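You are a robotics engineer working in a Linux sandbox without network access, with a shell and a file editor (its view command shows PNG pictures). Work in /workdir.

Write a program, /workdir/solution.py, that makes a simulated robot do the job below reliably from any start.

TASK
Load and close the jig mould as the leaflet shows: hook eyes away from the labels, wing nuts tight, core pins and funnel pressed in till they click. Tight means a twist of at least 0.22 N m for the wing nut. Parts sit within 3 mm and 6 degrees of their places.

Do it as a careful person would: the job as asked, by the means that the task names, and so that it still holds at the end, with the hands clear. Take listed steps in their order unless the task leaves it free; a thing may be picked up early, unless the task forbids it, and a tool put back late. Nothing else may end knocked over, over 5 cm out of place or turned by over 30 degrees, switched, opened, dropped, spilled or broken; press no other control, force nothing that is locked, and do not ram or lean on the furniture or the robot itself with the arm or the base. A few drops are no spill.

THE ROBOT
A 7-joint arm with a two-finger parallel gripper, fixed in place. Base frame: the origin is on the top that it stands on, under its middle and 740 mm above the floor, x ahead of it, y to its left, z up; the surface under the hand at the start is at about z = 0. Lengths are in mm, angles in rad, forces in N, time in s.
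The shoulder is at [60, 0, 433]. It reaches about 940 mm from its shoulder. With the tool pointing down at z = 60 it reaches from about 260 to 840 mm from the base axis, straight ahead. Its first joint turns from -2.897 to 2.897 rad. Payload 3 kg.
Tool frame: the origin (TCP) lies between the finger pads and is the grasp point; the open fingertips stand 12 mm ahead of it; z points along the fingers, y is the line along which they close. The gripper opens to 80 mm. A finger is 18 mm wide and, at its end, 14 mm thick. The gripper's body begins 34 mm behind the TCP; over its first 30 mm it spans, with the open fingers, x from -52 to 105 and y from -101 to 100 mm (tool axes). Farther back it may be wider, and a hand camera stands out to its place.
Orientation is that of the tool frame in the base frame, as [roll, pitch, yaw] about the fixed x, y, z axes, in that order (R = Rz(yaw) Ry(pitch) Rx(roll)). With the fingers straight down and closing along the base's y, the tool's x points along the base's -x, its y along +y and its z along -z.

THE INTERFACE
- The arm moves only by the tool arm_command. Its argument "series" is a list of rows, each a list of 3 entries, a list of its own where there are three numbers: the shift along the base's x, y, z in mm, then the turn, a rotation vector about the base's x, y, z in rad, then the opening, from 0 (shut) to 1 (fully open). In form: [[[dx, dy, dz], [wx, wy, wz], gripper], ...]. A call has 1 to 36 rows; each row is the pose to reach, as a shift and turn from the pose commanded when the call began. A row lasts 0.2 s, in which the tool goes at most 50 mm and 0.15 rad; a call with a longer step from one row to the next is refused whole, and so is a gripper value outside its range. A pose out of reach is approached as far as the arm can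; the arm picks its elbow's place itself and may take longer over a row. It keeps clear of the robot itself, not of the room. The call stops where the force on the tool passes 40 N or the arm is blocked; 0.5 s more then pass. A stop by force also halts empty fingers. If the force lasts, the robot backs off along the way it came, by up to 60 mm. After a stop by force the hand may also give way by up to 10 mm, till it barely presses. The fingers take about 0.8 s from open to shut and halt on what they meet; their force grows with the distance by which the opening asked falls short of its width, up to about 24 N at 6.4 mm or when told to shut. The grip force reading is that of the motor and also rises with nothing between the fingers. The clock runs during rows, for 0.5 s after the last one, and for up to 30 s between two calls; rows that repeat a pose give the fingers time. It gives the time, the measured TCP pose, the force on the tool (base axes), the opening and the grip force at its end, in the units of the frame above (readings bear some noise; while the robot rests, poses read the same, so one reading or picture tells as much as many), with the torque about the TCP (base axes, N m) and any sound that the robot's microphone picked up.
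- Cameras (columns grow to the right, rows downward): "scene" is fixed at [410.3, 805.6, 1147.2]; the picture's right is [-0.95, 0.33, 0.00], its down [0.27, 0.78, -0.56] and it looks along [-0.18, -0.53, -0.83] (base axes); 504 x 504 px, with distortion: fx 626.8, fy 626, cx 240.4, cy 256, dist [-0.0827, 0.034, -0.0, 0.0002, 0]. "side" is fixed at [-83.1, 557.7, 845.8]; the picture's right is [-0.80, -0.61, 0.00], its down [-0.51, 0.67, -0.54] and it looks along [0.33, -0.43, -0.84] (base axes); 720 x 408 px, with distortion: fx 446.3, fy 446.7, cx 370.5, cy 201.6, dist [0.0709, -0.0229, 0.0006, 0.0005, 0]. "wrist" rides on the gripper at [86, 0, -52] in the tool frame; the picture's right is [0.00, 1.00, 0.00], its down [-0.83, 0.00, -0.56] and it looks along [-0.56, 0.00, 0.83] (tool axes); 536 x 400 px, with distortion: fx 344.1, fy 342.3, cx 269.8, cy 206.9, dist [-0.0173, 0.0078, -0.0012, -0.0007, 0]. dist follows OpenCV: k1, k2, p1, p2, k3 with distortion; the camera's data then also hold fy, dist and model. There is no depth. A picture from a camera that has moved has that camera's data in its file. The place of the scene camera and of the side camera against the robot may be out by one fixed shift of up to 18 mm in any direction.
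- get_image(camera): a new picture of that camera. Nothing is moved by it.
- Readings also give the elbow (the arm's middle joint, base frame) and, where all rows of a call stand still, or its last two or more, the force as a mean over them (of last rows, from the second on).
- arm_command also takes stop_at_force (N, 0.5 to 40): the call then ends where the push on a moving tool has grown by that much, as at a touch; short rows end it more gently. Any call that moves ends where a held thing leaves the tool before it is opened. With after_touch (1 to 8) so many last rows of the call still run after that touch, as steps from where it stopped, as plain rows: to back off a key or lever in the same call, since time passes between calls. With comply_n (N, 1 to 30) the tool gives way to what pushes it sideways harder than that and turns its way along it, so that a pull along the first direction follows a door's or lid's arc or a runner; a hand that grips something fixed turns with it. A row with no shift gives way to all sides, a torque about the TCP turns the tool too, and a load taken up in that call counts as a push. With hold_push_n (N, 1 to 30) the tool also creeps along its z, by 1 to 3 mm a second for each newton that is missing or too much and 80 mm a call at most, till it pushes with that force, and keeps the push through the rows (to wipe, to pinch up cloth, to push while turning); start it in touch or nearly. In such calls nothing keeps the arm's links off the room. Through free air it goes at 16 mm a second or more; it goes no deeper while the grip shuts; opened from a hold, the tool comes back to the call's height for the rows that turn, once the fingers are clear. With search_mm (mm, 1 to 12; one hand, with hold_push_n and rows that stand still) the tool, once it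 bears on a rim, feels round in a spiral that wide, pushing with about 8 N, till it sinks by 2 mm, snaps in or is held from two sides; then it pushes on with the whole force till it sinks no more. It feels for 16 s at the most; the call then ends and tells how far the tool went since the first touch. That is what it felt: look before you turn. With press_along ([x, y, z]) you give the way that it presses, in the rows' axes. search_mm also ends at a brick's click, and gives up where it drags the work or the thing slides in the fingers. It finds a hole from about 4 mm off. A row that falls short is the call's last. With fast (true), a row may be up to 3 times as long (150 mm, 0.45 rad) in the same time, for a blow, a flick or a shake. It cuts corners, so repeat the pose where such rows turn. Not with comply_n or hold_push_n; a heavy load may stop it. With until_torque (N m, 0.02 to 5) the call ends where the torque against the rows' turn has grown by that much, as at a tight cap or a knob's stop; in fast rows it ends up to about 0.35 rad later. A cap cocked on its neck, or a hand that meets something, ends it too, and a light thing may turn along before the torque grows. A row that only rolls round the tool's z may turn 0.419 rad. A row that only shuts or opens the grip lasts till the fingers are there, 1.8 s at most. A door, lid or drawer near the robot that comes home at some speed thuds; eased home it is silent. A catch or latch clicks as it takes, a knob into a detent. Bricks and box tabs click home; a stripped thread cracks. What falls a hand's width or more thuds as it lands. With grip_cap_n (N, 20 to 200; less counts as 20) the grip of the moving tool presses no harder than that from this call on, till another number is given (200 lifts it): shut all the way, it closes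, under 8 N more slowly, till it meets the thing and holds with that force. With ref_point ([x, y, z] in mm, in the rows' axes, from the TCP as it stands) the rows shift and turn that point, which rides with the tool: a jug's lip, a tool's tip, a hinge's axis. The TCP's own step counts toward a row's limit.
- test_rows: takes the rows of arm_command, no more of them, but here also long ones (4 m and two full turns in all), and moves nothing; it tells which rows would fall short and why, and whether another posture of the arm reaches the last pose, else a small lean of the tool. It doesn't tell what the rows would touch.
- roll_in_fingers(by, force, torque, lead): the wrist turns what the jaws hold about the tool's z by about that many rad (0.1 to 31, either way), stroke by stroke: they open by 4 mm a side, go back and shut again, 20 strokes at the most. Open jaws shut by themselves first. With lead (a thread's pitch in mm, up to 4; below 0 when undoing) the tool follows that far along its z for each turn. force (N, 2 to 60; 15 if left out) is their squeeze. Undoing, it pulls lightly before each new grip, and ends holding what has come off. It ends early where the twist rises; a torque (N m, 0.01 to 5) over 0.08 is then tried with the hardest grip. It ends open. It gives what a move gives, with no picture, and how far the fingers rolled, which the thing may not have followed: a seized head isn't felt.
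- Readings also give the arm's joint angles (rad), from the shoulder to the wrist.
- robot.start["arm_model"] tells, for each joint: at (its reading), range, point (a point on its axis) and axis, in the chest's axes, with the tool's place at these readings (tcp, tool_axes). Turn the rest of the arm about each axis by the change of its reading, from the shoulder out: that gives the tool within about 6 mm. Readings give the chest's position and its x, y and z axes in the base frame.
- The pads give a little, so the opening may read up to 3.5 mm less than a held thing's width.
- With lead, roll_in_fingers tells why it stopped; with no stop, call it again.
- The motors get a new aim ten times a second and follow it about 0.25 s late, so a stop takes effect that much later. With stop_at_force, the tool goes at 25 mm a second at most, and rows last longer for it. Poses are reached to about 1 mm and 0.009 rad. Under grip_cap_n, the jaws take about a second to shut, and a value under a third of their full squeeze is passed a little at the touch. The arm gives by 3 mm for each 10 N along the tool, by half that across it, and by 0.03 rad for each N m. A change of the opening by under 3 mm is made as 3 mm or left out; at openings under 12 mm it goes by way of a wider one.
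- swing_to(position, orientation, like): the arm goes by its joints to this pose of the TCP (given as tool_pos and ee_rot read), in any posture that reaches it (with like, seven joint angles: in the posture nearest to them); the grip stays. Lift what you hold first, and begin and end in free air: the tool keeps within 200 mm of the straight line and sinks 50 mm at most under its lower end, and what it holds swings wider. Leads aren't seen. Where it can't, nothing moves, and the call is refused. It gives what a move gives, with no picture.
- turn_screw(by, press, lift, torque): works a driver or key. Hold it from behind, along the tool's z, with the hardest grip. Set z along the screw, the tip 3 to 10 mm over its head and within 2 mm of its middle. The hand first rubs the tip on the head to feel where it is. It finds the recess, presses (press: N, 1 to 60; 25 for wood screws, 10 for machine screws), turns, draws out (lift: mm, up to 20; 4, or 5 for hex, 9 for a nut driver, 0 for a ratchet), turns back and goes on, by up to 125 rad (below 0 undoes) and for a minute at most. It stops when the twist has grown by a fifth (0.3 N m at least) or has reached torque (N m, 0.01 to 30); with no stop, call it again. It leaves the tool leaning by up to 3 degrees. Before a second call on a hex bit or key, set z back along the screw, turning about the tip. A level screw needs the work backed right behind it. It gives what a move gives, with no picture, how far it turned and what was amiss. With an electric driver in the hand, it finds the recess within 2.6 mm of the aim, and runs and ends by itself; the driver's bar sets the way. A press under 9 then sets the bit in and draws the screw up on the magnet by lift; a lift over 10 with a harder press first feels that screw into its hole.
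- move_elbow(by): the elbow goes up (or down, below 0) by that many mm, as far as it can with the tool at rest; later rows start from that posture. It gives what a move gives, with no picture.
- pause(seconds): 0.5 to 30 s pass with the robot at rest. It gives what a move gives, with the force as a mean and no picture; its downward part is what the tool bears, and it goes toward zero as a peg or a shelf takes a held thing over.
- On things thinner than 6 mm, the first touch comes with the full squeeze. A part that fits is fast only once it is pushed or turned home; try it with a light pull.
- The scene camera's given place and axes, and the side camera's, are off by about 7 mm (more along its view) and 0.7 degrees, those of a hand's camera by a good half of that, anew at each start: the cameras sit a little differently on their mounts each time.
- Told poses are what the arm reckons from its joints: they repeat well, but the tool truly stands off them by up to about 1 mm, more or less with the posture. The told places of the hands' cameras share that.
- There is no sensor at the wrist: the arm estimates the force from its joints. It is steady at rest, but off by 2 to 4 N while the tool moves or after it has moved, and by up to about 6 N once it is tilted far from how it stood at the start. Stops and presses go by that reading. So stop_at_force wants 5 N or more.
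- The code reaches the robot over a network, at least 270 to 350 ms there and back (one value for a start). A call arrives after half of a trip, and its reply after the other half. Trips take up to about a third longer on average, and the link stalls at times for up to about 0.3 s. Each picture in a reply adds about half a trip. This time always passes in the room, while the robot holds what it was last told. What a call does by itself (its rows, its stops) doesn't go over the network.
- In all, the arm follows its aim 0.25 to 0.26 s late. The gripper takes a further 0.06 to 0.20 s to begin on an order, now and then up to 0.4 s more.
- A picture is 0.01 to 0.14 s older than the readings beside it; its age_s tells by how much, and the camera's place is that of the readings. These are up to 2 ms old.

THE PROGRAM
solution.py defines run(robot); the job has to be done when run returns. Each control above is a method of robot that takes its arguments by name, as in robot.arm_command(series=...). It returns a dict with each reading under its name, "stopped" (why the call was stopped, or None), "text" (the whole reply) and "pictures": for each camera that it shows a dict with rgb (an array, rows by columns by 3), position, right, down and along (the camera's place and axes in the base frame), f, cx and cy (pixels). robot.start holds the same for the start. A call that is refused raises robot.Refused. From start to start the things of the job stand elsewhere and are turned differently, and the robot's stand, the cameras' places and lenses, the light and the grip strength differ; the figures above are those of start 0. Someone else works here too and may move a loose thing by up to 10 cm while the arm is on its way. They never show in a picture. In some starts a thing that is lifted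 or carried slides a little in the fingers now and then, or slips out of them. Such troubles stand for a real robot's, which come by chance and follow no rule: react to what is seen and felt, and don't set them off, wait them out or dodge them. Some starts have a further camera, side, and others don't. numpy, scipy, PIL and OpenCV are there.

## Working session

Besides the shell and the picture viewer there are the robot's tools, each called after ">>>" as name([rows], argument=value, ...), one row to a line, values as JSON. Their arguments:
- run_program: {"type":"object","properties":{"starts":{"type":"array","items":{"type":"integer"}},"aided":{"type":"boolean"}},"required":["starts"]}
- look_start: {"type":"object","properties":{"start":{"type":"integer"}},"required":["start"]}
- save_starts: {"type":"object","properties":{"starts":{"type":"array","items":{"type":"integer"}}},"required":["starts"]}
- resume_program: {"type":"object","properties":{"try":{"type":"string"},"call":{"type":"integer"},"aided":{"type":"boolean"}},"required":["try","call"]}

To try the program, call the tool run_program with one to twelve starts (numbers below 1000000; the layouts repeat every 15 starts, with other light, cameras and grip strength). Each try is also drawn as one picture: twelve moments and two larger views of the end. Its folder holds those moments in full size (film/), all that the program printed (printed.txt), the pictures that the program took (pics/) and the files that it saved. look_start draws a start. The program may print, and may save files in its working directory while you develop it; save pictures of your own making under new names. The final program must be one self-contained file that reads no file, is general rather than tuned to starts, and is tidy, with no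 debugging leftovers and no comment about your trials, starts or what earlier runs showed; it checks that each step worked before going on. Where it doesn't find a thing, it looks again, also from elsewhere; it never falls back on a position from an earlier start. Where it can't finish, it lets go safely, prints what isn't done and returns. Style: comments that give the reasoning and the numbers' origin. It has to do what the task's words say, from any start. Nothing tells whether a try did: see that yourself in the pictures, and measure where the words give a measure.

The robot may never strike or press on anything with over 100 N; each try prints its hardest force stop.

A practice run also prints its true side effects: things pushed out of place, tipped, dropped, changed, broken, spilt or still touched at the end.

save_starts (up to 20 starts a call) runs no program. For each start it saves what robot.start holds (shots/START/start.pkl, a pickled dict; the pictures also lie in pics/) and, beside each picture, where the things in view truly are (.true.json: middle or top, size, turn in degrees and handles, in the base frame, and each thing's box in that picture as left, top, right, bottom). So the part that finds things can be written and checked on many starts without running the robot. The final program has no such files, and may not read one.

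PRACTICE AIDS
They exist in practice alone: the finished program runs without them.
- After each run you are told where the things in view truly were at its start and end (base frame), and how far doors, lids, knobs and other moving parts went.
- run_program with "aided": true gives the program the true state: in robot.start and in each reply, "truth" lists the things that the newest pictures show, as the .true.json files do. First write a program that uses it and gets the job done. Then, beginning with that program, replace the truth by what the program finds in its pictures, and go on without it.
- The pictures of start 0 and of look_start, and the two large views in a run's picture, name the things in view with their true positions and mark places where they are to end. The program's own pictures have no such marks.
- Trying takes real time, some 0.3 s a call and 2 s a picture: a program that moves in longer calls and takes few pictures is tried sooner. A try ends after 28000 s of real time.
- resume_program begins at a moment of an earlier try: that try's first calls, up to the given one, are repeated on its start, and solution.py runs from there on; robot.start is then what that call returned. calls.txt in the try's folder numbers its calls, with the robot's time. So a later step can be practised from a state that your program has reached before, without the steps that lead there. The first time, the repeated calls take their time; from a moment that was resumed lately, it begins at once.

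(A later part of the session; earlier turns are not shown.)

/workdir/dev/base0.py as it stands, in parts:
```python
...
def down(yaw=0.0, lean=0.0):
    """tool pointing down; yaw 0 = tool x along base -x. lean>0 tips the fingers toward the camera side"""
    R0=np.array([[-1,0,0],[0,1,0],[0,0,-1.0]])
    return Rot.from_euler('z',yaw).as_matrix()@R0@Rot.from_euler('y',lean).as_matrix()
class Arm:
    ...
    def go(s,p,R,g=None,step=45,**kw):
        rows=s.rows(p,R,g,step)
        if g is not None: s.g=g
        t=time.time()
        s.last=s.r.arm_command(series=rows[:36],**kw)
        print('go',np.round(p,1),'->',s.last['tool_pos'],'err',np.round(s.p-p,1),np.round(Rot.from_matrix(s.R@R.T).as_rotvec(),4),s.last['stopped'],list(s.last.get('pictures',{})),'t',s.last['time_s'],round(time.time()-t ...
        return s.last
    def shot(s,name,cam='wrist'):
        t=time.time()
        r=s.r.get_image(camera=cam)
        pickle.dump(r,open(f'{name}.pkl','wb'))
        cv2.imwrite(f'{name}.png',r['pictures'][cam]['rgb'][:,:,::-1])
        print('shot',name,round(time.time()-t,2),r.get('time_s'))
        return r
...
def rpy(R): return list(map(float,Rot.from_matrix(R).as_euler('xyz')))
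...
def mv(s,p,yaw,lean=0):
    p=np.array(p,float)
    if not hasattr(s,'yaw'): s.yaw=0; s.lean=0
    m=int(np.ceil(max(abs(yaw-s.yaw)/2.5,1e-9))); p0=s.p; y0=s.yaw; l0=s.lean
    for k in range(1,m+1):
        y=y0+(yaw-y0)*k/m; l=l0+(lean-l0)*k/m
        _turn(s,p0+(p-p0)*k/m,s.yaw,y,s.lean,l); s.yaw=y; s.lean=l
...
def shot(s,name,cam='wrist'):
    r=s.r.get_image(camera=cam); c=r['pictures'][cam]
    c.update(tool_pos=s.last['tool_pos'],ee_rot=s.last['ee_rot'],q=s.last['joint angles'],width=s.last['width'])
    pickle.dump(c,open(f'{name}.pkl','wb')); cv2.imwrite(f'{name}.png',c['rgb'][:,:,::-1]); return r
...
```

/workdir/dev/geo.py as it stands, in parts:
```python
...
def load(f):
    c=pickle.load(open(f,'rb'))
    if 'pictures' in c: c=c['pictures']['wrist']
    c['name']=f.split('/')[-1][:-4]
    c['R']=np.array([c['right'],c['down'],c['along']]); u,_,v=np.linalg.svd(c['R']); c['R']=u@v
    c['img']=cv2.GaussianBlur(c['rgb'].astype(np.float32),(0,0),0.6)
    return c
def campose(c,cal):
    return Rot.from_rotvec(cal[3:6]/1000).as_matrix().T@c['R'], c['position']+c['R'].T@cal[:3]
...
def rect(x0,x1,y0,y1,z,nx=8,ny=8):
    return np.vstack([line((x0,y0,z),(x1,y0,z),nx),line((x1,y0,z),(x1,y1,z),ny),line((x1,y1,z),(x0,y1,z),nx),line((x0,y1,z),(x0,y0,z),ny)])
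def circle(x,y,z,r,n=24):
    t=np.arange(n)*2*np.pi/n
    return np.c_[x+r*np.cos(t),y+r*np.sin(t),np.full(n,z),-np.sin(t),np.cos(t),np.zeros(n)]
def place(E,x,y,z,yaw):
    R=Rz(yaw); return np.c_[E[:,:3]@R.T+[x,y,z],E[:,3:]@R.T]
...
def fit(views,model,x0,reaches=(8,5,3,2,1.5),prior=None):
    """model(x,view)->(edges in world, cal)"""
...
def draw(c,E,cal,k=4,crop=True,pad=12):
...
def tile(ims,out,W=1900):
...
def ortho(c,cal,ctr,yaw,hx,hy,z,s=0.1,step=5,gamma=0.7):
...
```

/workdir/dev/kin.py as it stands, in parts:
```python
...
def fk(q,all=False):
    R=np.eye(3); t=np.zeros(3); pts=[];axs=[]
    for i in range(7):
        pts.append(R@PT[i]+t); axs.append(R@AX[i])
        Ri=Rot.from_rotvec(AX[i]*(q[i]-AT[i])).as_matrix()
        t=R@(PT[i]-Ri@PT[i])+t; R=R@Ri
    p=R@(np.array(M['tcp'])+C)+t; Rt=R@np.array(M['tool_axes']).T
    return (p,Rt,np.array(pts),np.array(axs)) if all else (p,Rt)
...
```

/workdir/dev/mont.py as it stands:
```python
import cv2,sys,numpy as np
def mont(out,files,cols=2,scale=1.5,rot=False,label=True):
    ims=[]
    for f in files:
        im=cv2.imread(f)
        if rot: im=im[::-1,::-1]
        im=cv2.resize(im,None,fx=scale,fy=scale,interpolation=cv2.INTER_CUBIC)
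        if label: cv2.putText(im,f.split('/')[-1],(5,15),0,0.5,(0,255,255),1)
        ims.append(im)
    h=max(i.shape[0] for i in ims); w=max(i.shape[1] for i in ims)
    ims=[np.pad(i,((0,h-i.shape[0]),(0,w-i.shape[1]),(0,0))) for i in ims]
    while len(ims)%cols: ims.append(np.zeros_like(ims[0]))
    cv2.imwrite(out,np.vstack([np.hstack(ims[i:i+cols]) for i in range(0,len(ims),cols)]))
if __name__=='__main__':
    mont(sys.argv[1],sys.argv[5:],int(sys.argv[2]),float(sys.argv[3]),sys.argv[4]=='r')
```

```bash
cd /workdir; cat > dev/fitbase.py <<'EOF'
import sys; sys.path.insert(0,'/workdir/dev')
from geo import *
import kin
V=[load(f) for f in sorted(glob.glob('/workdir/runs/005_start0/b[0-9][0-9].pkl'))]+[load(f'/workdir/runs/005_start0/pl{i}.pkl') for i in range(3)]
V2=[load(f'/workdir/runs/002_start0/{n}.pkl') for n in ('basea','baseb')]
def base(g):
    pw,py0,py1,lw,ly0,ly1,hx,hy,hr,pitch=g
    E=[rect(-130,130,-52,52,0,20,10)]
    for k in range(4):
        x=(k-1.5)*pitch
        E+=[rect(x-pw,x+pw,py0,py1,0,4,8),rect(x-lw,x+lw,ly0,ly1,0,5,2)]
    E+=[circle(s*hx,hy,0,hr) for s in(-1,1)]
    return np.vstack(E)
g0=[16.6,-36.6,36.6,18,-50.5,-39.5,114,24,6.3,48]
def model(x,c): return place(base(x[10:]),x[6],x[7],x[8],np.radians(x[9])),x[:6]
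x=np.r_[np.zeros(6),245,65,24,-90,g0]
x=fit(V+V2,model,x,(8,6,4,3,2,1.5),prior=lambda x:(x[10:]-g0)*3)
print(x)
x=fit(V+V2,model,x,(2,1.5)); print(x)
np.save('/workdir/dev/x0.npy',x)
M0=np.array([[0,1,0],[-0.8268,0,-0.5625],[-0.5625,0,0.8268]])
E=model(x,None)[0]
out=[]
for c in V:
    y=fit([c],lambda y,c:(E,y),x[:6],(3,2,1.5))
    R,p=campose(c,y)
    # true camera -> tool pose implied
    Rc,pc=campose(c,x[:6]); Rt0=(M0.T@c['R']).T; t0=c['position']-Rt0@[86.1,0,-51.8]
    dR=R.T@Rc; Rt=dR@Rt0; t=p+dR@(t0-pc)
    Rr=Rot.from_euler('xyz',c['ee_rot']).as_matrix(); pk,Rk=kin.fk(c['q'])
    o=np.r_[t-t0,Rot.from_matrix(Rt@Rt0.T).as_rotvec()*1e3,t-c['tool_pos'],Rot.from_matrix(Rt@Rr.T).as_rotvec()*1e3,t-pk,Rot.from_matrix(Rt@Rk.T).as_rotvec()*1e3]
    out.append(o)
out=np.array(out); print(out); print(out[:12].std(0))
tile([draw(c,E,x[:6],2,False) for c in [V[3],V[4],V2[0]]],'/workdir/view/m1.png',2200)
EOF
python3 dev/fitbase.py | grep -v '^n \[[0-9]*\] '
```

```text
n [171, 134, 200, 246, 166, 256, 167, 132, 200, 102, 176, 158, 131, 209, 219, 188, 190] mad [0.3  0.4  0.28 0.22 0.4  0.33 0.22 0.36 0.36 0.21 0.32 0.29 0.23 0.3  0.24 0.26 0.51]
[  0.46   2.12   0.13  -2.07  -3.1    3.34 245.05  64.4   25.78 -90.03  16.68 -36.51  36.8   17.68 -52.09 -39.26 113.05  24.07   6.22  48.02]
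n [171, 134, 200, 246, 166, 256, 167, 132, 200, 102, 176, 158, 131, 209, 219, 188, 190] mad [0.3  0.4  0.27 0.21 0.4  0.33 0.21 0.36 0.36 0.22 0.32 0.29 0.23 0.3  0.23 0.25 0.5 ]
[  0.47   2.11   0.14  -2.08  -3.11   3.36 245.04  64.39  25.76 -90.03  16.68 -36.5   36.81  17.68 -52.09 -39.26 113.05  24.07   6.22  48.02]
[[-0.25  0.28  0.65 -1.36 -7.14  1.49  0.03 -0.5   0.6  -2.24 -5.8   2.14 -0.05 -0.8   0.58 -1.87 -4.88 -0.06]
 [-0.77 -0.18  0.13 -0.21 -8.1   1.01 -0.15 -0.76  0.53  0.77 -5.43 -0.21 -0.36 -0.84  0.39  0.74 -3.9  -0.65]
 [-0.14 -0.08  0.28  1.2  -3.39  0.04  0.44 -1.34  0.08  1.38 -7.06 -1.66  0.12 -2.05 -0.03  0.08 -5.36 -1.05]
 [-0.37 -0.13  0.07  1.49 -3.83 -0.32  0.37 -1.21  0.17  2.09 -2.62 -0.15 -0.01 -0.7   0.02  2.97 -0.86  1.05]
 [-0.34  0.29 -0.06 -0.95 -3.88  2.36  0.24 -0.34  0.27 -0.12 -1.51  4.18 -0.28 -0.43  0.2  -0.3   0.85  2.21]
 [-0.34 -0.5   0.24  2.62 -4.02 -3.13  0.1  -1.41 -0.12  1.31 -5.25 -3.48  0.37 -1.48  0.09  1.71 -6.85 -2.11]
 [-0.23 -0.21  0.37  0.86 -4.83 -0.88  0.44 -1.4   0.12  2.02 -0.24 -0.92  0.42 -1.56  0.2   2.09 -0.23 -1.97]
 [-0.14 -0.13  0.25  1.96 -4.74 -0.31  0.42 -1.2   0.33  1.13 -1.87 -0.53  0.72 -0.89  0.32  1.88 -1.93  0.46]
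 [ 0.35 -0.59  0.87  2.92 -5.12 -2.45  0.76 -1.35  0.85  2.39 -5.9  -3.21  1.02 -1.69  0.91  2.19 -6.25 -2.55]
 [ 0.22 -0.12  0.12  1.11  1.34  0.78  0.09 -1.21 -0.2   0.27  2.6   4.2   0.48 -1.3  -0.04  0.63  2.34  4.43]
 [-0.23  0.06 -0.21  0.39  0.48  0.71  0.09 -0.69 -0.27 -1.81  1.27  0.68  0.44 -0.93 -0.29 -3.67  2.2  -1.25]
 [-0.01 -0.13  0.04  0.69  0.12 -0.38  0.18 -1.02 -0.11  0.2   1.5  -0.1   0.92 -1.45  0.1   0.15 -0.07  0.57]
 [-1.98  0.06  0.1   0.61 -8.33  1.38 -1.54 -0.74  0.46  0.42 -7.31  3.17 -1.3  -0.34  0.6   1.08 -6.97  1.7 ]
 [-1.93  0.03 -0.1  -0.28 -6.82  0.89 -1.38 -0.36 -0.33  0.85 -6.05  1.2  -0.7  -0.49 -0.16  0.76 -5.67 -0.92]
 [-1.3   0.02 -0.44 -0.55 -6.4   0.62 -1.22 -0.17 -1.33 -0.64 -4.57  0.87 -0.67 -0.56 -1.42 -0.43 -5.04 -0.45]]
[0.28 0.25 0.28 1.25 2.79 1.49 0.23 0.35 0.33 1.4  3.19 2.35 0.43 0.46 0.3  1.8  3.13 1.91]
```

```bash
cd /workdir; cat > dev/fitbase2.py <<'EOF'
import sys; sys.path.insert(0,'/workdir/dev')
from geo import *
V=[load(f) for f in sorted(glob.glob('/workdir/runs/005_start0/b[0-9][0-9].pkl'))]+[load(f'/workdir/runs/005_start0/pl{i}.pkl') for i in range(3)]
V+=[load(f'/workdir/runs/002_start0/{n}.pkl') for n in ('basea','baseb')]
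def base(g):
    pw,py0,py1,lw,ly1,hx,hy,hr,L,W=g
    E=[rect(-L,L,-W,W,0,20,10)]
    for k in range(4):
        x=(k-1.5)*48
        E+=[rect(x-pw,x+pw,py0,py1,0,4,8),rect(x-lw,x+lw,-50.5,ly1,0,5,3)[5:]]
    E+=[circle(s*hx,hy,0,hr) for s in(-1,1)]
    return np.vstack(E)
g0=[16.6,-36.6,36.6,18,-39.5,113,24,6.3,130,52]
for i,c in enumerate(V): c['i']=i
x0=np.load('/workdir/dev/x0.npy')
def model(x,c): return place(base(x[10:20]),x[6],x[7],x[8],np.radians(x[9])),x[:6]+x[20+6*c['i']:26+6*c['i']]
x=np.r_[x0[:10],g0,np.zeros(6*len(V))]
x=fit(V,model,x,(3,2,1.5),prior=lambda x:x[20:]*np.tile([.5,.5,.5,.1,.1,.1],len(V)))
print(x[:20]); 
for c in V:
    d=x[20+6*c['i']:26+6*c['i']]; print(c['name'],d, c['R'].T@d[:3], c['R'].T@d[3:])
np.save('/workdir/dev/x1.npy',x)
tile([draw(c,*model(x,c),3,False) for c in [V[4],V[15]]],'/workdir/view/m1.png',1610)
EOF
time python3 dev/fitbase2.py
```

```text
n [165, 133, 190, 235, 159, 242, 161, 129, 184, 101, 174, 154, 123, 199, 207, 185, 184] mad [0.14 0.25 0.22 0.17 0.18 0.29 0.13 0.28 0.22 0.2  0.26 0.23 0.09 0.14 0.17 0.19 0.2 ]
[  0.39   2.44  -0.41   0.96  -4.08   3.37 245.82  64.58  26.06 -90.08  16.68 -36.44  36.62  17.88 -39.27 113.05  24.05   6.22 129.93  52.05]
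b00 [-0.31  0.35 -0.58  3.32  1.46  0.36] [0.04 0.31 0.68] [-1.42 -3.32  0.52]
b01 [ 0.13  0.5   0.02  3.79  0.51 -0.05] [-0.43 -0.13  0.26] [-0.38 -3.79  0.32]
b02 [-0.09  0.1  -0.32  0.14  0.55 -0.4 ] [0.2  0.09 0.27] [ 0.   -0.13  0.68]
b10 [ 0.16 -0.26 -0.07  0.02 -0.52  0.07] [ 0.26 -0.16 -0.08] [ 0.39 -0.02 -0.35]
b11 [-0.5  -0.2  -0.01  0.88  2.18 -0.37] [ 0.17  0.5  -0.11] [-1.59 -0.88  1.54]
b12 [ 0.77  0.01 -0.19 -0.14 -3.23  0.2 ] [ 0.15 -0.77  0.12] [ 1.72  0.15 -2.74]
b20 [ 0.29 -0.04 -0.43  1.66 -0.36  0.82] [ 0.28 -0.29  0.34] [-0.16 -1.66 -0.88]
b21 [ 0.07 -0.37 -0.34  0.28  0.07 -1.04] [ 0.49 -0.07  0.07] [ 0.53 -0.28  0.89]
b22 [ 0.86  0.21 -1.19  1.14 -2.91 -0.85] [ 0.85 -0.86  0.87] [ 2.38 -1.14 -1.88]
b30 [-0.42 -0.09  0.04 -3.77 -1.79 -1.29] [ 0.42 -0.05 -0.09] [ 3.78 -2.2   0.05]
b31 [ 0.05  0.1   0.45 -2.41 -1.81 -1.61] [-0.05  0.34 -0.31] [ 2.42 -2.39  0.3 ]
b32 [-0.11 -0.13  0.5  -3.73 -1.05  0.12] [ 0.11  0.17 -0.49] [ 3.73 -0.81 -0.7 ]
pl0 [ 0.04  0.23  0.21  0.58  0.17 -0.92] [-0.31 -0.04 -0.04] [ 0.38 -0.58  0.86]
pl1 [-0.37  0.29  0.28  0.09  2.79  1.67] [-0.54  0.05 -0.06] [-2.5  -2.07  0.19]
pl2 [-0.33  0.1  -0.03 -0.82  4.7   2.84] [-0.34  0.01  0.08] [-1.96 -5.19  0.32]
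basea [ 0.34 -0.38  0.4  -8.3   0.97  1.21] [-0.25  0.34 -0.49] [ 1.3  -8.29 -0.91]
baseb [ 0.04 -0.64  0.42 -9.56 -0.18  0.39] [-0.49  0.04 -0.58] [-0.09 -9.57 -0.37]
real	0m55.560s
user	0m58.340s
sys	0m0.239s
```

View /workdir/view/m1.png

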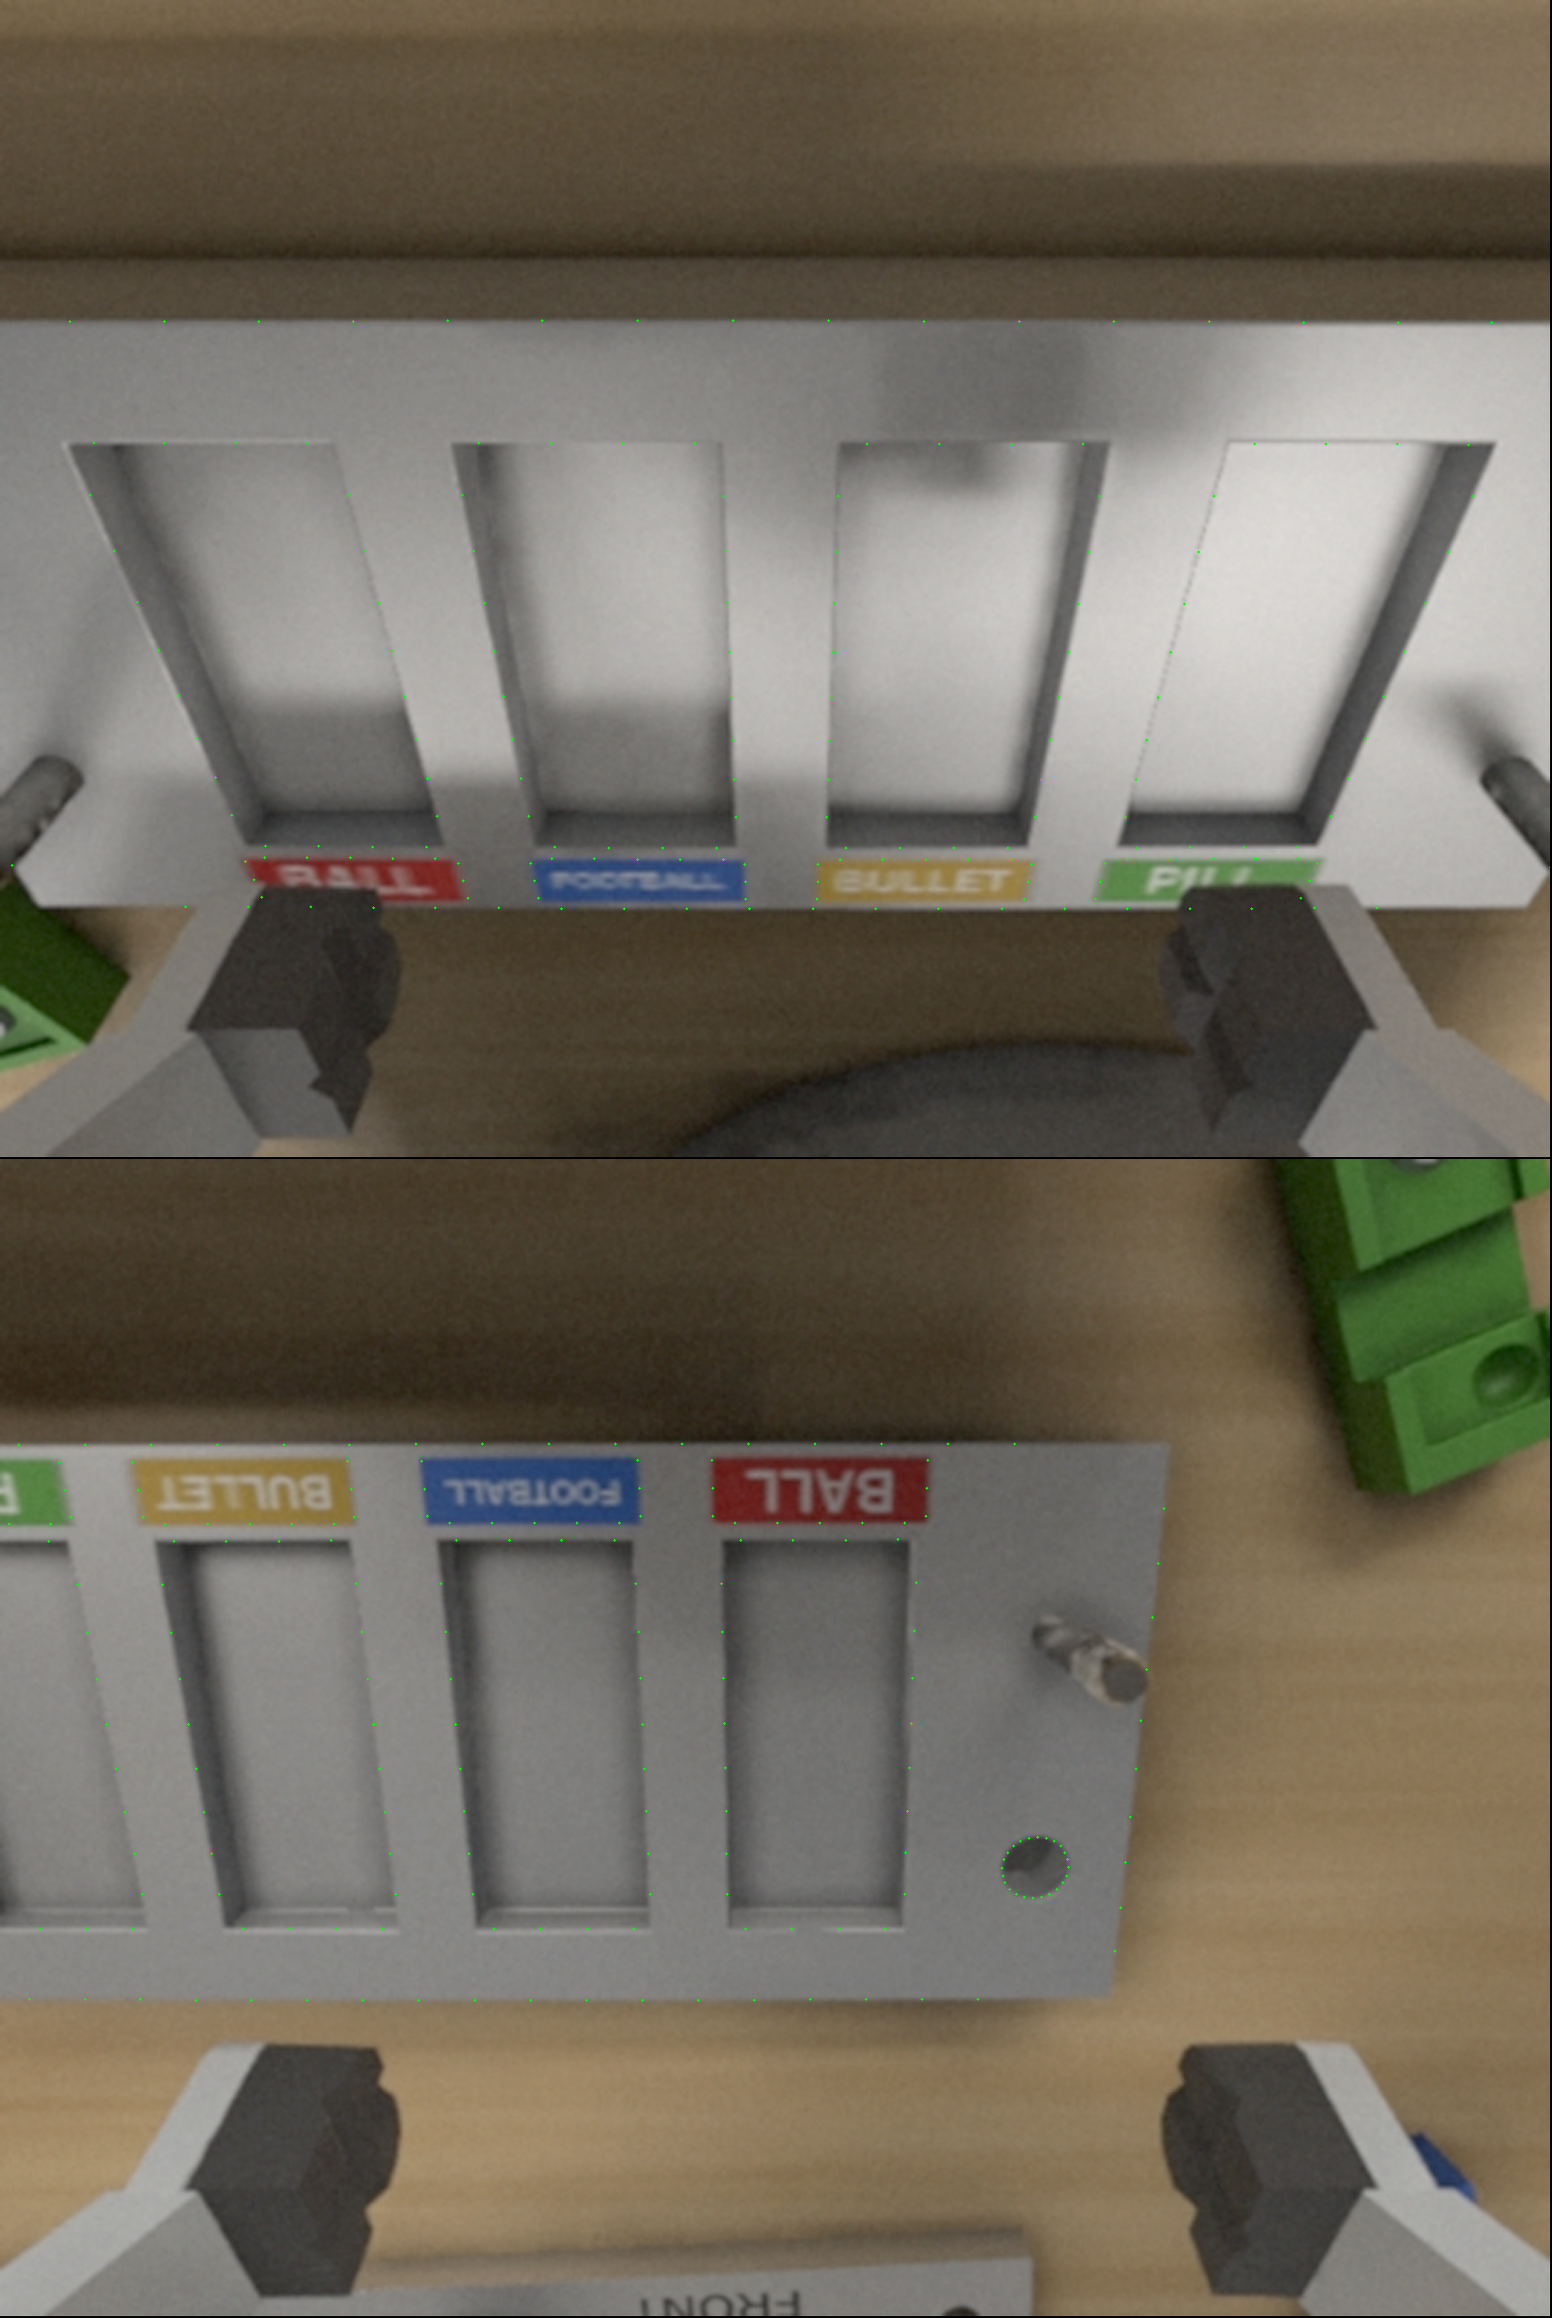

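```bash
cd /workdir; cat > dev/d5.py <<'EOF'
import sys; sys.path.insert(0,'/workdir/dev')
from geo import *
D={c['name']:c for c in [load(f) for f in sorted(glob.glob('/workdir/runs/005_start0/*.pkl'))]}
for n in ('basea','baseb','hooks','block','ins','wash','nuts','cover'): D[n]=load(f'/workdir/runs/002_start0/{n}.pkl')
cal=np.load('/workdir/dev/x0.npy')[:6]
EOF
python3 - <<'EOF'
import sys; sys.path.insert(0,'/workdir/dev')
from d5 import *
r=np.radians
tile([ortho(D[n],cal,ctr,r(y),22,45,18,0.1,5,0.55) for n,ctr,y in [('in0',(388,281),-69),('in1',(388,281),-69),('in4',(388,281),-69),('wash',(176,350),-70)]]+
[ortho(D[n],cal,ctr,r(y),22,45,19.5,0.1,5,0.7) for n,ctr,y in [('hk0',(178,-248),-107),('hk1',(178,-248),-107),('hk1',(165,-294),-107),('hooks',(178,-248),-107)]],'/workdir/view/m1.png',1780)
EOF
```

```text
(no output)
```

View /workdir/view/m1.png

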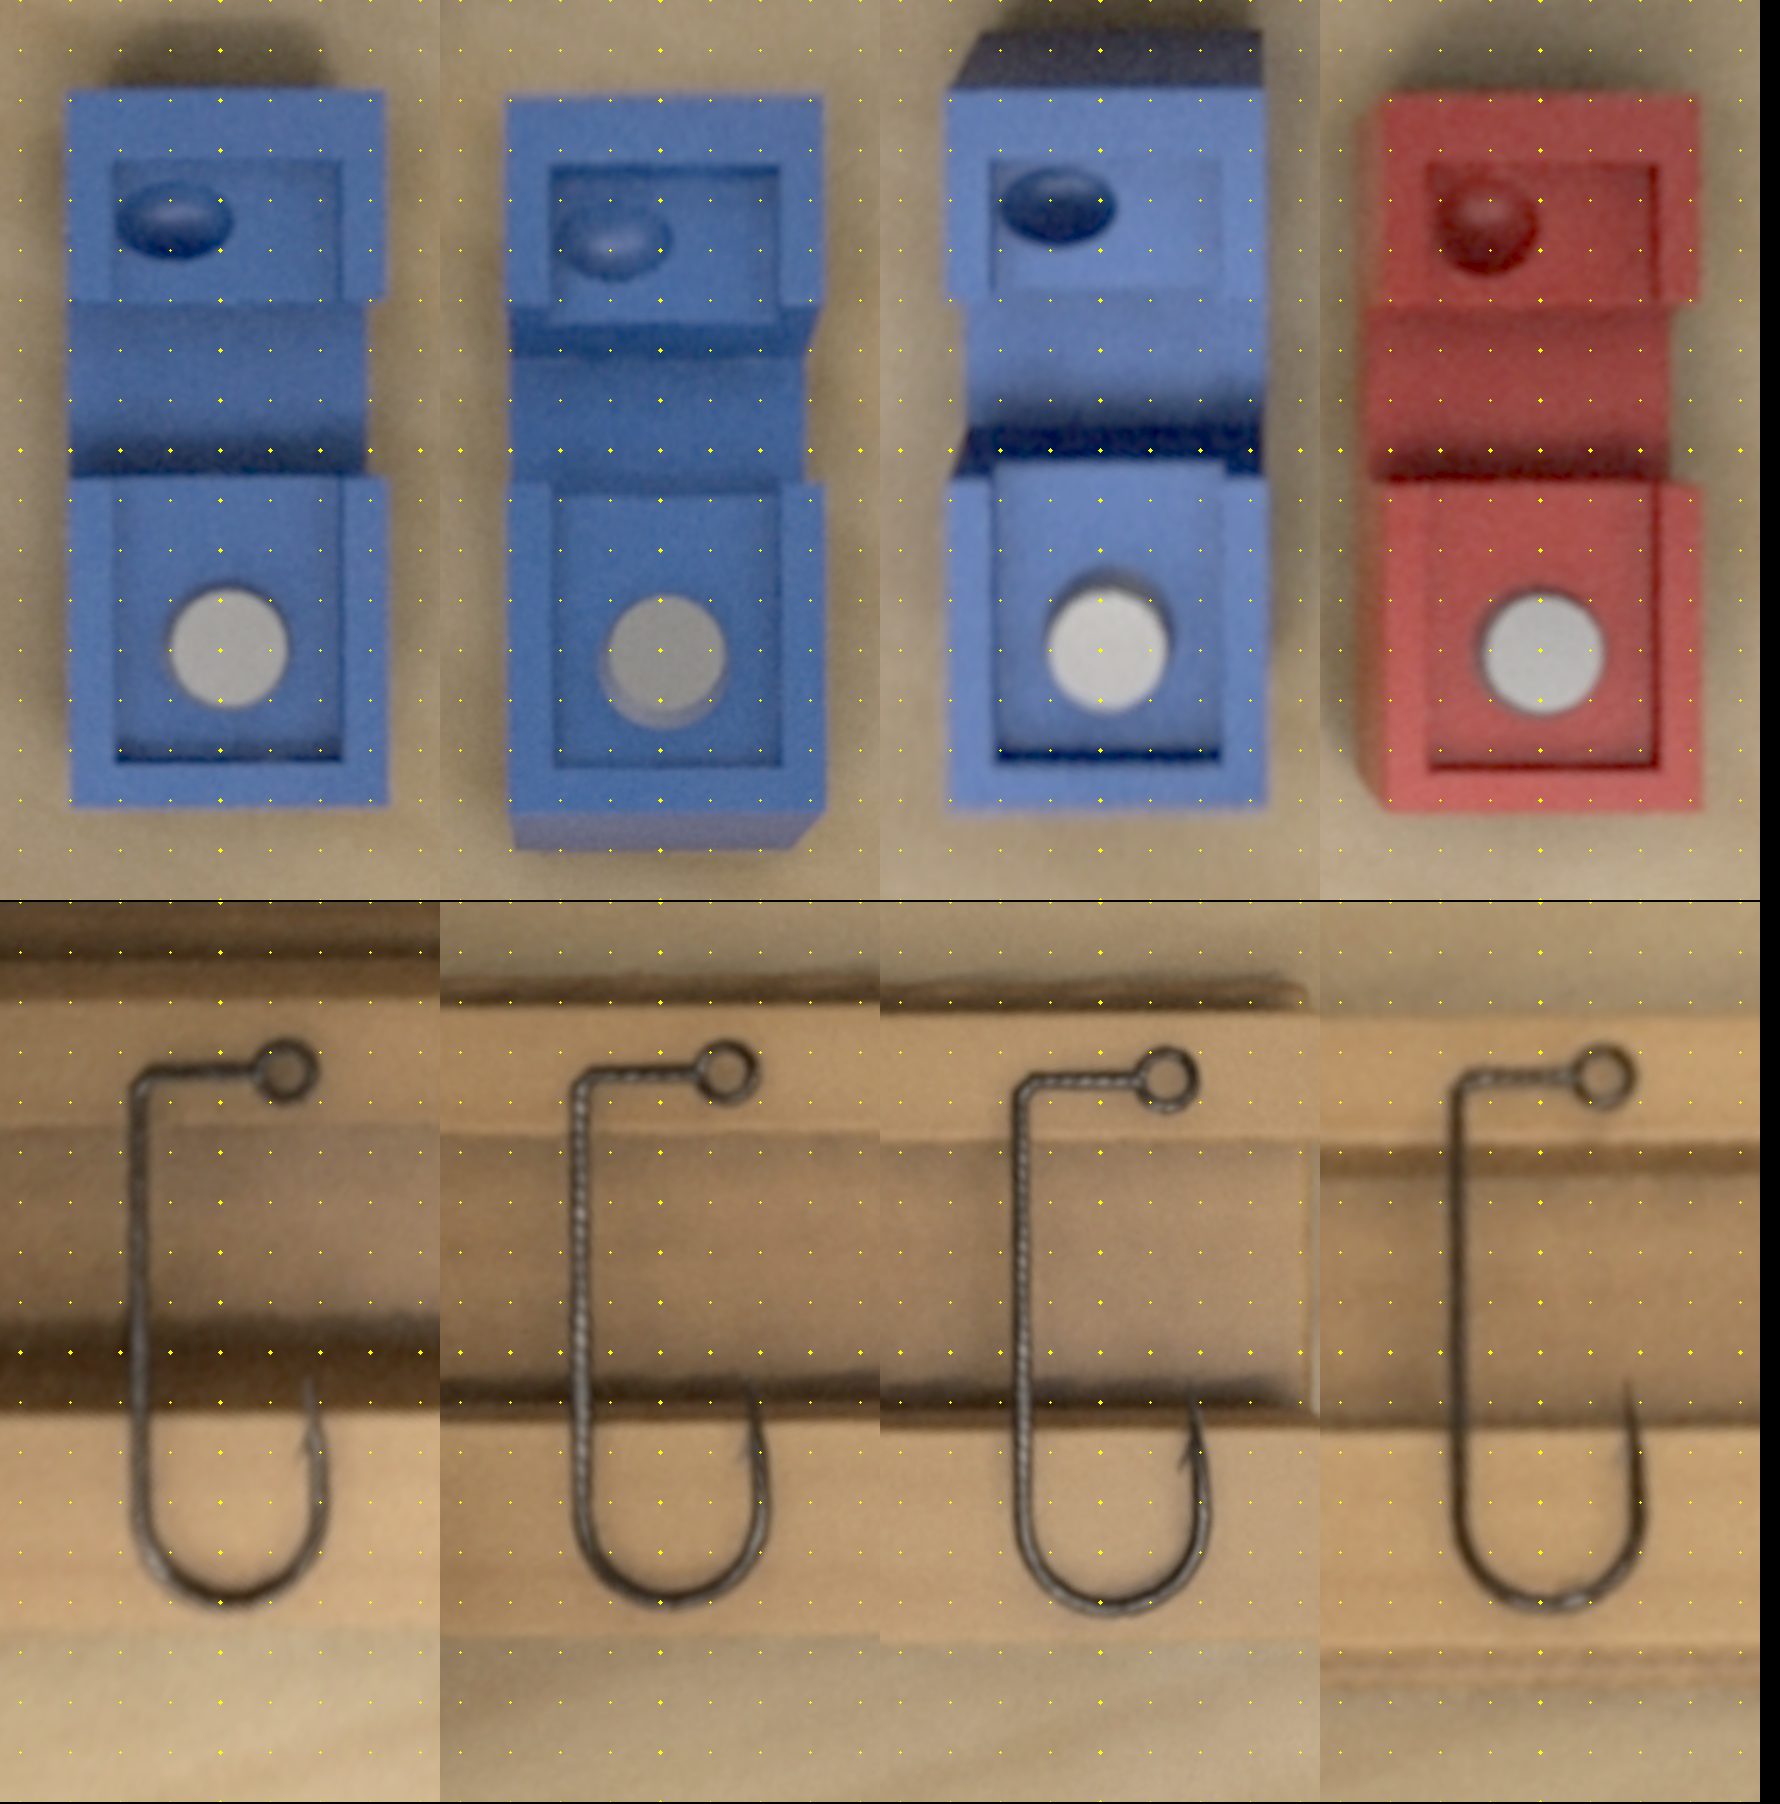

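```bash
cd /workdir; cat dev/base0.py > solution.py; cat >> solution.py <<'EOF'
def run(robot):
    a=Arm(robot); pi=np.pi
    a.mv([330,-220,160],0)
    a.mv([380,-200,140],pi)
    def grip(g):
        a.g=g; a.last=robot.arm_command(series=[[[0,0,0],[0,0,0],g]]); print('grip',g,a.last['width'],a.last['gripper_force'],a.last['time_s'])
    a.mv([330,60,110],pi)
    for i,g in enumerate([1,0.75,0.5,0.3,0.15,0.1,0.05,0]):
        grip(g); a.shot(f'f{i}')
    def ok(p,R):
        d=np.array(p,float)-a.p; w=Rot.from_matrix(R@a.R.T).as_rotvec()
        t=robot.test_rows(series=[[list(map(float,d)),list(map(float,w)),a.g]])['text']
        return t
    def reach(p,R):
        t=ok(p,R); return 'in reach' in t or 'another posture' in t
    def bis(f,lo,hi):
        for k in range(7):
            m=(lo+hi)/2
            if f(m): hi=m
            else: lo=m
        return round(hi,1)
    for z in (15,30,50,56,60,64,70,80):
        print('z',z,'min x, yaw pi',bis(lambda x:reach([x,180,z],down(pi)),100,300),'yaw pi/2',bis(lambda x:reach([x,180,z],down(pi/2)),100,300))
    a.mv([330,-200,140],pi)
    for z in (15,30,50):
        print('z',z,'min -y, yaw pi',bis(lambda y:reach([100,-y,z],down(pi)),100,300))
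    grip(0.3)
    a.mv([400,0,250],pi); a.mv([400,200,400],pi/2)
    c=robot.start['pictures']['side']; al=c['along']; ri=c['right']; dn=c['down']
    for i,(R,off) in enumerate([(np.c_[al,np.cross(dn,al),dn],60),(np.c_[ri,np.cross(dn,ri),dn],60),(np.c_[-ri,np.cross(dn,-ri),dn],60),(np.c_[-al,np.cross(dn,-al),dn],60)]):
        p=c['position']+al*300+dn*off
        try:
            a.last=robot.swing_to(position=list(map(float,p)),orientation=rpy(R)); print(a.last['tool_pos'],p); a.shot(f'h{i}','side')
        except robot.Refused as e:
            print(e); a.go(p,R); a.shot(f'h{i}','side')
EOF
```

```text
(no output)
```

>>> run_program(starts=[0], aided=true)

```text
start 0: the program ran to its end; ended at 98 s after 165 calls; force stops 0; side effects: none; picture: runs/006_start0/film.png
truly, at the start (base frame, mm): mould base middle [245.0, 65.0, 32.0], turned -90.0 degrees; cavity insert middle [176.0, 350.0, 9.0], turned -70.0 degrees; heavy jig hook middle [206.0, -156.0, 19.0], turned -107.0 degrees; cavity insert middle [388.0, 281.0, 9.0], turned -69.0 degrees; heavy jig hook middle [192.0, -202.0, 19.0], turned -107.0 degrees; cavity insert middle [433.0, 347.0, 9.0], turned -102.0 degrees; heavy jig hook middle [178.0, -248.0, 19.0], turned -107.0 degrees; cavity insert middle [162.0, 242.0, 9.0], turned -67.0 degrees; heavy jig hook middle [165.0, -294.0, 19.0], turned -107.0 degrees; dowel pin middle [358.0, -174.0, 27.0], turned -85.0 degrees; dowel pin middle [361.0, -222.0, 27.0], turned -85.0 degrees; mould cover middle [421.0, 62.0, 16.0], turned -87.0 degrees; thick washer middle [190.0, 421.0, 4.0], turned -96.0 degrees; thick washer middle [256.0, 437.0, 4.0], turned -118.0 degrees; wing nut middle [314.0, 334.0, 11.0], turned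 -49.0 degrees; wing nut middle [335.0, 413.0, 11.0], turned -106.0 degrees
truly, at the end (base frame, mm): mould base middle [245.0, 65.0, 32.0], turned -90.0 degrees; cavity insert middle [176.0, 350.0, 9.0], turned -70.0 degrees; heavy jig hook middle [206.0, -156.0, 19.0], turned -107.0 degrees; cavity insert middle [388.0, 281.0, 9.0], turned -69.0 degrees; heavy jig hook middle [192.0, -202.0, 19.0], turned -107.0 degrees; cavity insert middle [433.0, 347.0, 9.0], turned -102.0 degrees; heavy jig hook middle [178.0, -248.0, 19.0], turned -107.0 degrees; cavity insert middle [162.0, 242.0, 9.0], turned -67.0 degrees; heavy jig hook middle [165.0, -294.0, 19.0], turned -107.0 degrees; dowel pin middle [358.0, -174.0, 27.0], turned -85.0 degrees; dowel pin middle [361.0, -222.0, 27.0], turned -85.0 degrees; mould cover middle [421.0, 62.0, 16.0], turned -87.0 degrees; thick washer middle [190.0, 421.0, 4.0], turned -96.0 degrees; thick washer middle [256.0, 437.0, 4.0], turned -118.0 degrees; wing nut middle [314.0, 334.0, 11.0], turned -49.0 degrees; wing nut middle [335.0, 413.0, 11.0], turned -106.0 degrees
turn [ 330. -220.  160.] 0.0 0.0 err 0.5 0.003 None 1.9 [-0.869, 0.134, 0.147, 2.864, -0.154, 0.147, -0.574]
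turn [ 355. -210.  150.] 1.57 0.0 err 0.5 0.002 None 5.3 [-1.108, 0.223, 0.363, 2.791, -0.515, 0.162, -1.815]
turn [ 380. -200.  140.] 3.14 0.0 err 0.6 0.008 None 8.8 [-1.363, 0.353, 0.609, 2.686, -0.915, 0.26, -3.03]
turn [330.  60. 110.] 3.14 0.0 err 0.7 0.002 None 11.0 [-0.712, 0.414, 0.552, 2.806, -1.677, 0.213, -1.66]
grip 1 80.2 0.1 12.1
grip 0.75 60.0 0.0 14.0
grip 0.5 39.9 0.0 15.7
grip 0.3 23.9 0.1 17.5
grip 0.15 12.2 0.0 19.2
grip 0.1 8.0 0.1 21.3
grip 0.05 4.2 0.1 23.3
grip 0 0.0 19.3 25.0
z 15 min x, yaw pi 200.0 yaw pi/2 250.0
z 30 min x, yaw pi 200.0 yaw pi/2 250.0
z 50 min x, yaw pi 198.4 yaw pi/2 248.4
z 56 min x, yaw pi 198.4 yaw pi/2 246.9
z 60 min x, yaw pi 164.1 yaw pi/2 246.9
z 64 min x, yaw pi 164.1 yaw pi/2 242.2
z 70 min x, yaw pi 157.8 yaw pi/2 171.9
z 80 min x, yaw pi 156.2 yaw pi/2 170.3
turn [ 330. -200.  140.] 3.14 0.0 err 0.4 0.003 None 64.5 [-1.339, 0.265, 0.473, 2.813, -0.908, 0.147, -3.119]
z 15 min -y, yaw pi 231.2
z 30 min -y, yaw pi 232.8
z 50 min -y, yaw pi 232.8
grip 0.3 23.9 0.1 72.6
turn [400.   0. 250.] 3.14 0.0 err 0.3 0.005 None 76.4 [-0.728, -0.342, 0.848, 2.887, 0.511, 0.546, -3.499]
turn [400. 200. 400.] 1.57 0.0 err 0.9 0.008 None 80.6 [-0.62, -0.867, 1.033, 2.536, 0.756, 1.262, -1.651]
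[-14.8, 468.4, 561.3] [-15.108 468.474 561.16 ]
[-14.7, 468.3, 561.6] [-15.108 468.474 561.16 ]
[-14.8, 468.2, 560.9] [-15.108 468.474 561.16 ]
[-15.1, 468.5, 560.9] [-15.108 468.474 561.16 ]
```

```bash
cd /workdir; R=runs/006_start0; python3 dev/mont.py view/m1.png 2 1.3 n $R/h?.png; python3 - <<'EOF'
import sys; sys.path.insert(0,'/workdir/dev')
from geo import *
ims=[]
for i in (0,2,3,4,6,7):
    im=cv2.imread(f'/workdir/runs/006_start0/f{i}.png')[285:]
    im=im[:,:316] if i==0 else im[:,110:426]
    ims.append(cv2.resize((255*(im/255.)**0.6).astype(np.uint8),None,fx=3,fy=3,interpolation=cv2.INTER_CUBIC))
tile(ims,'/workdir/view/m2.png')
EOF
```

```text
(no output)
```

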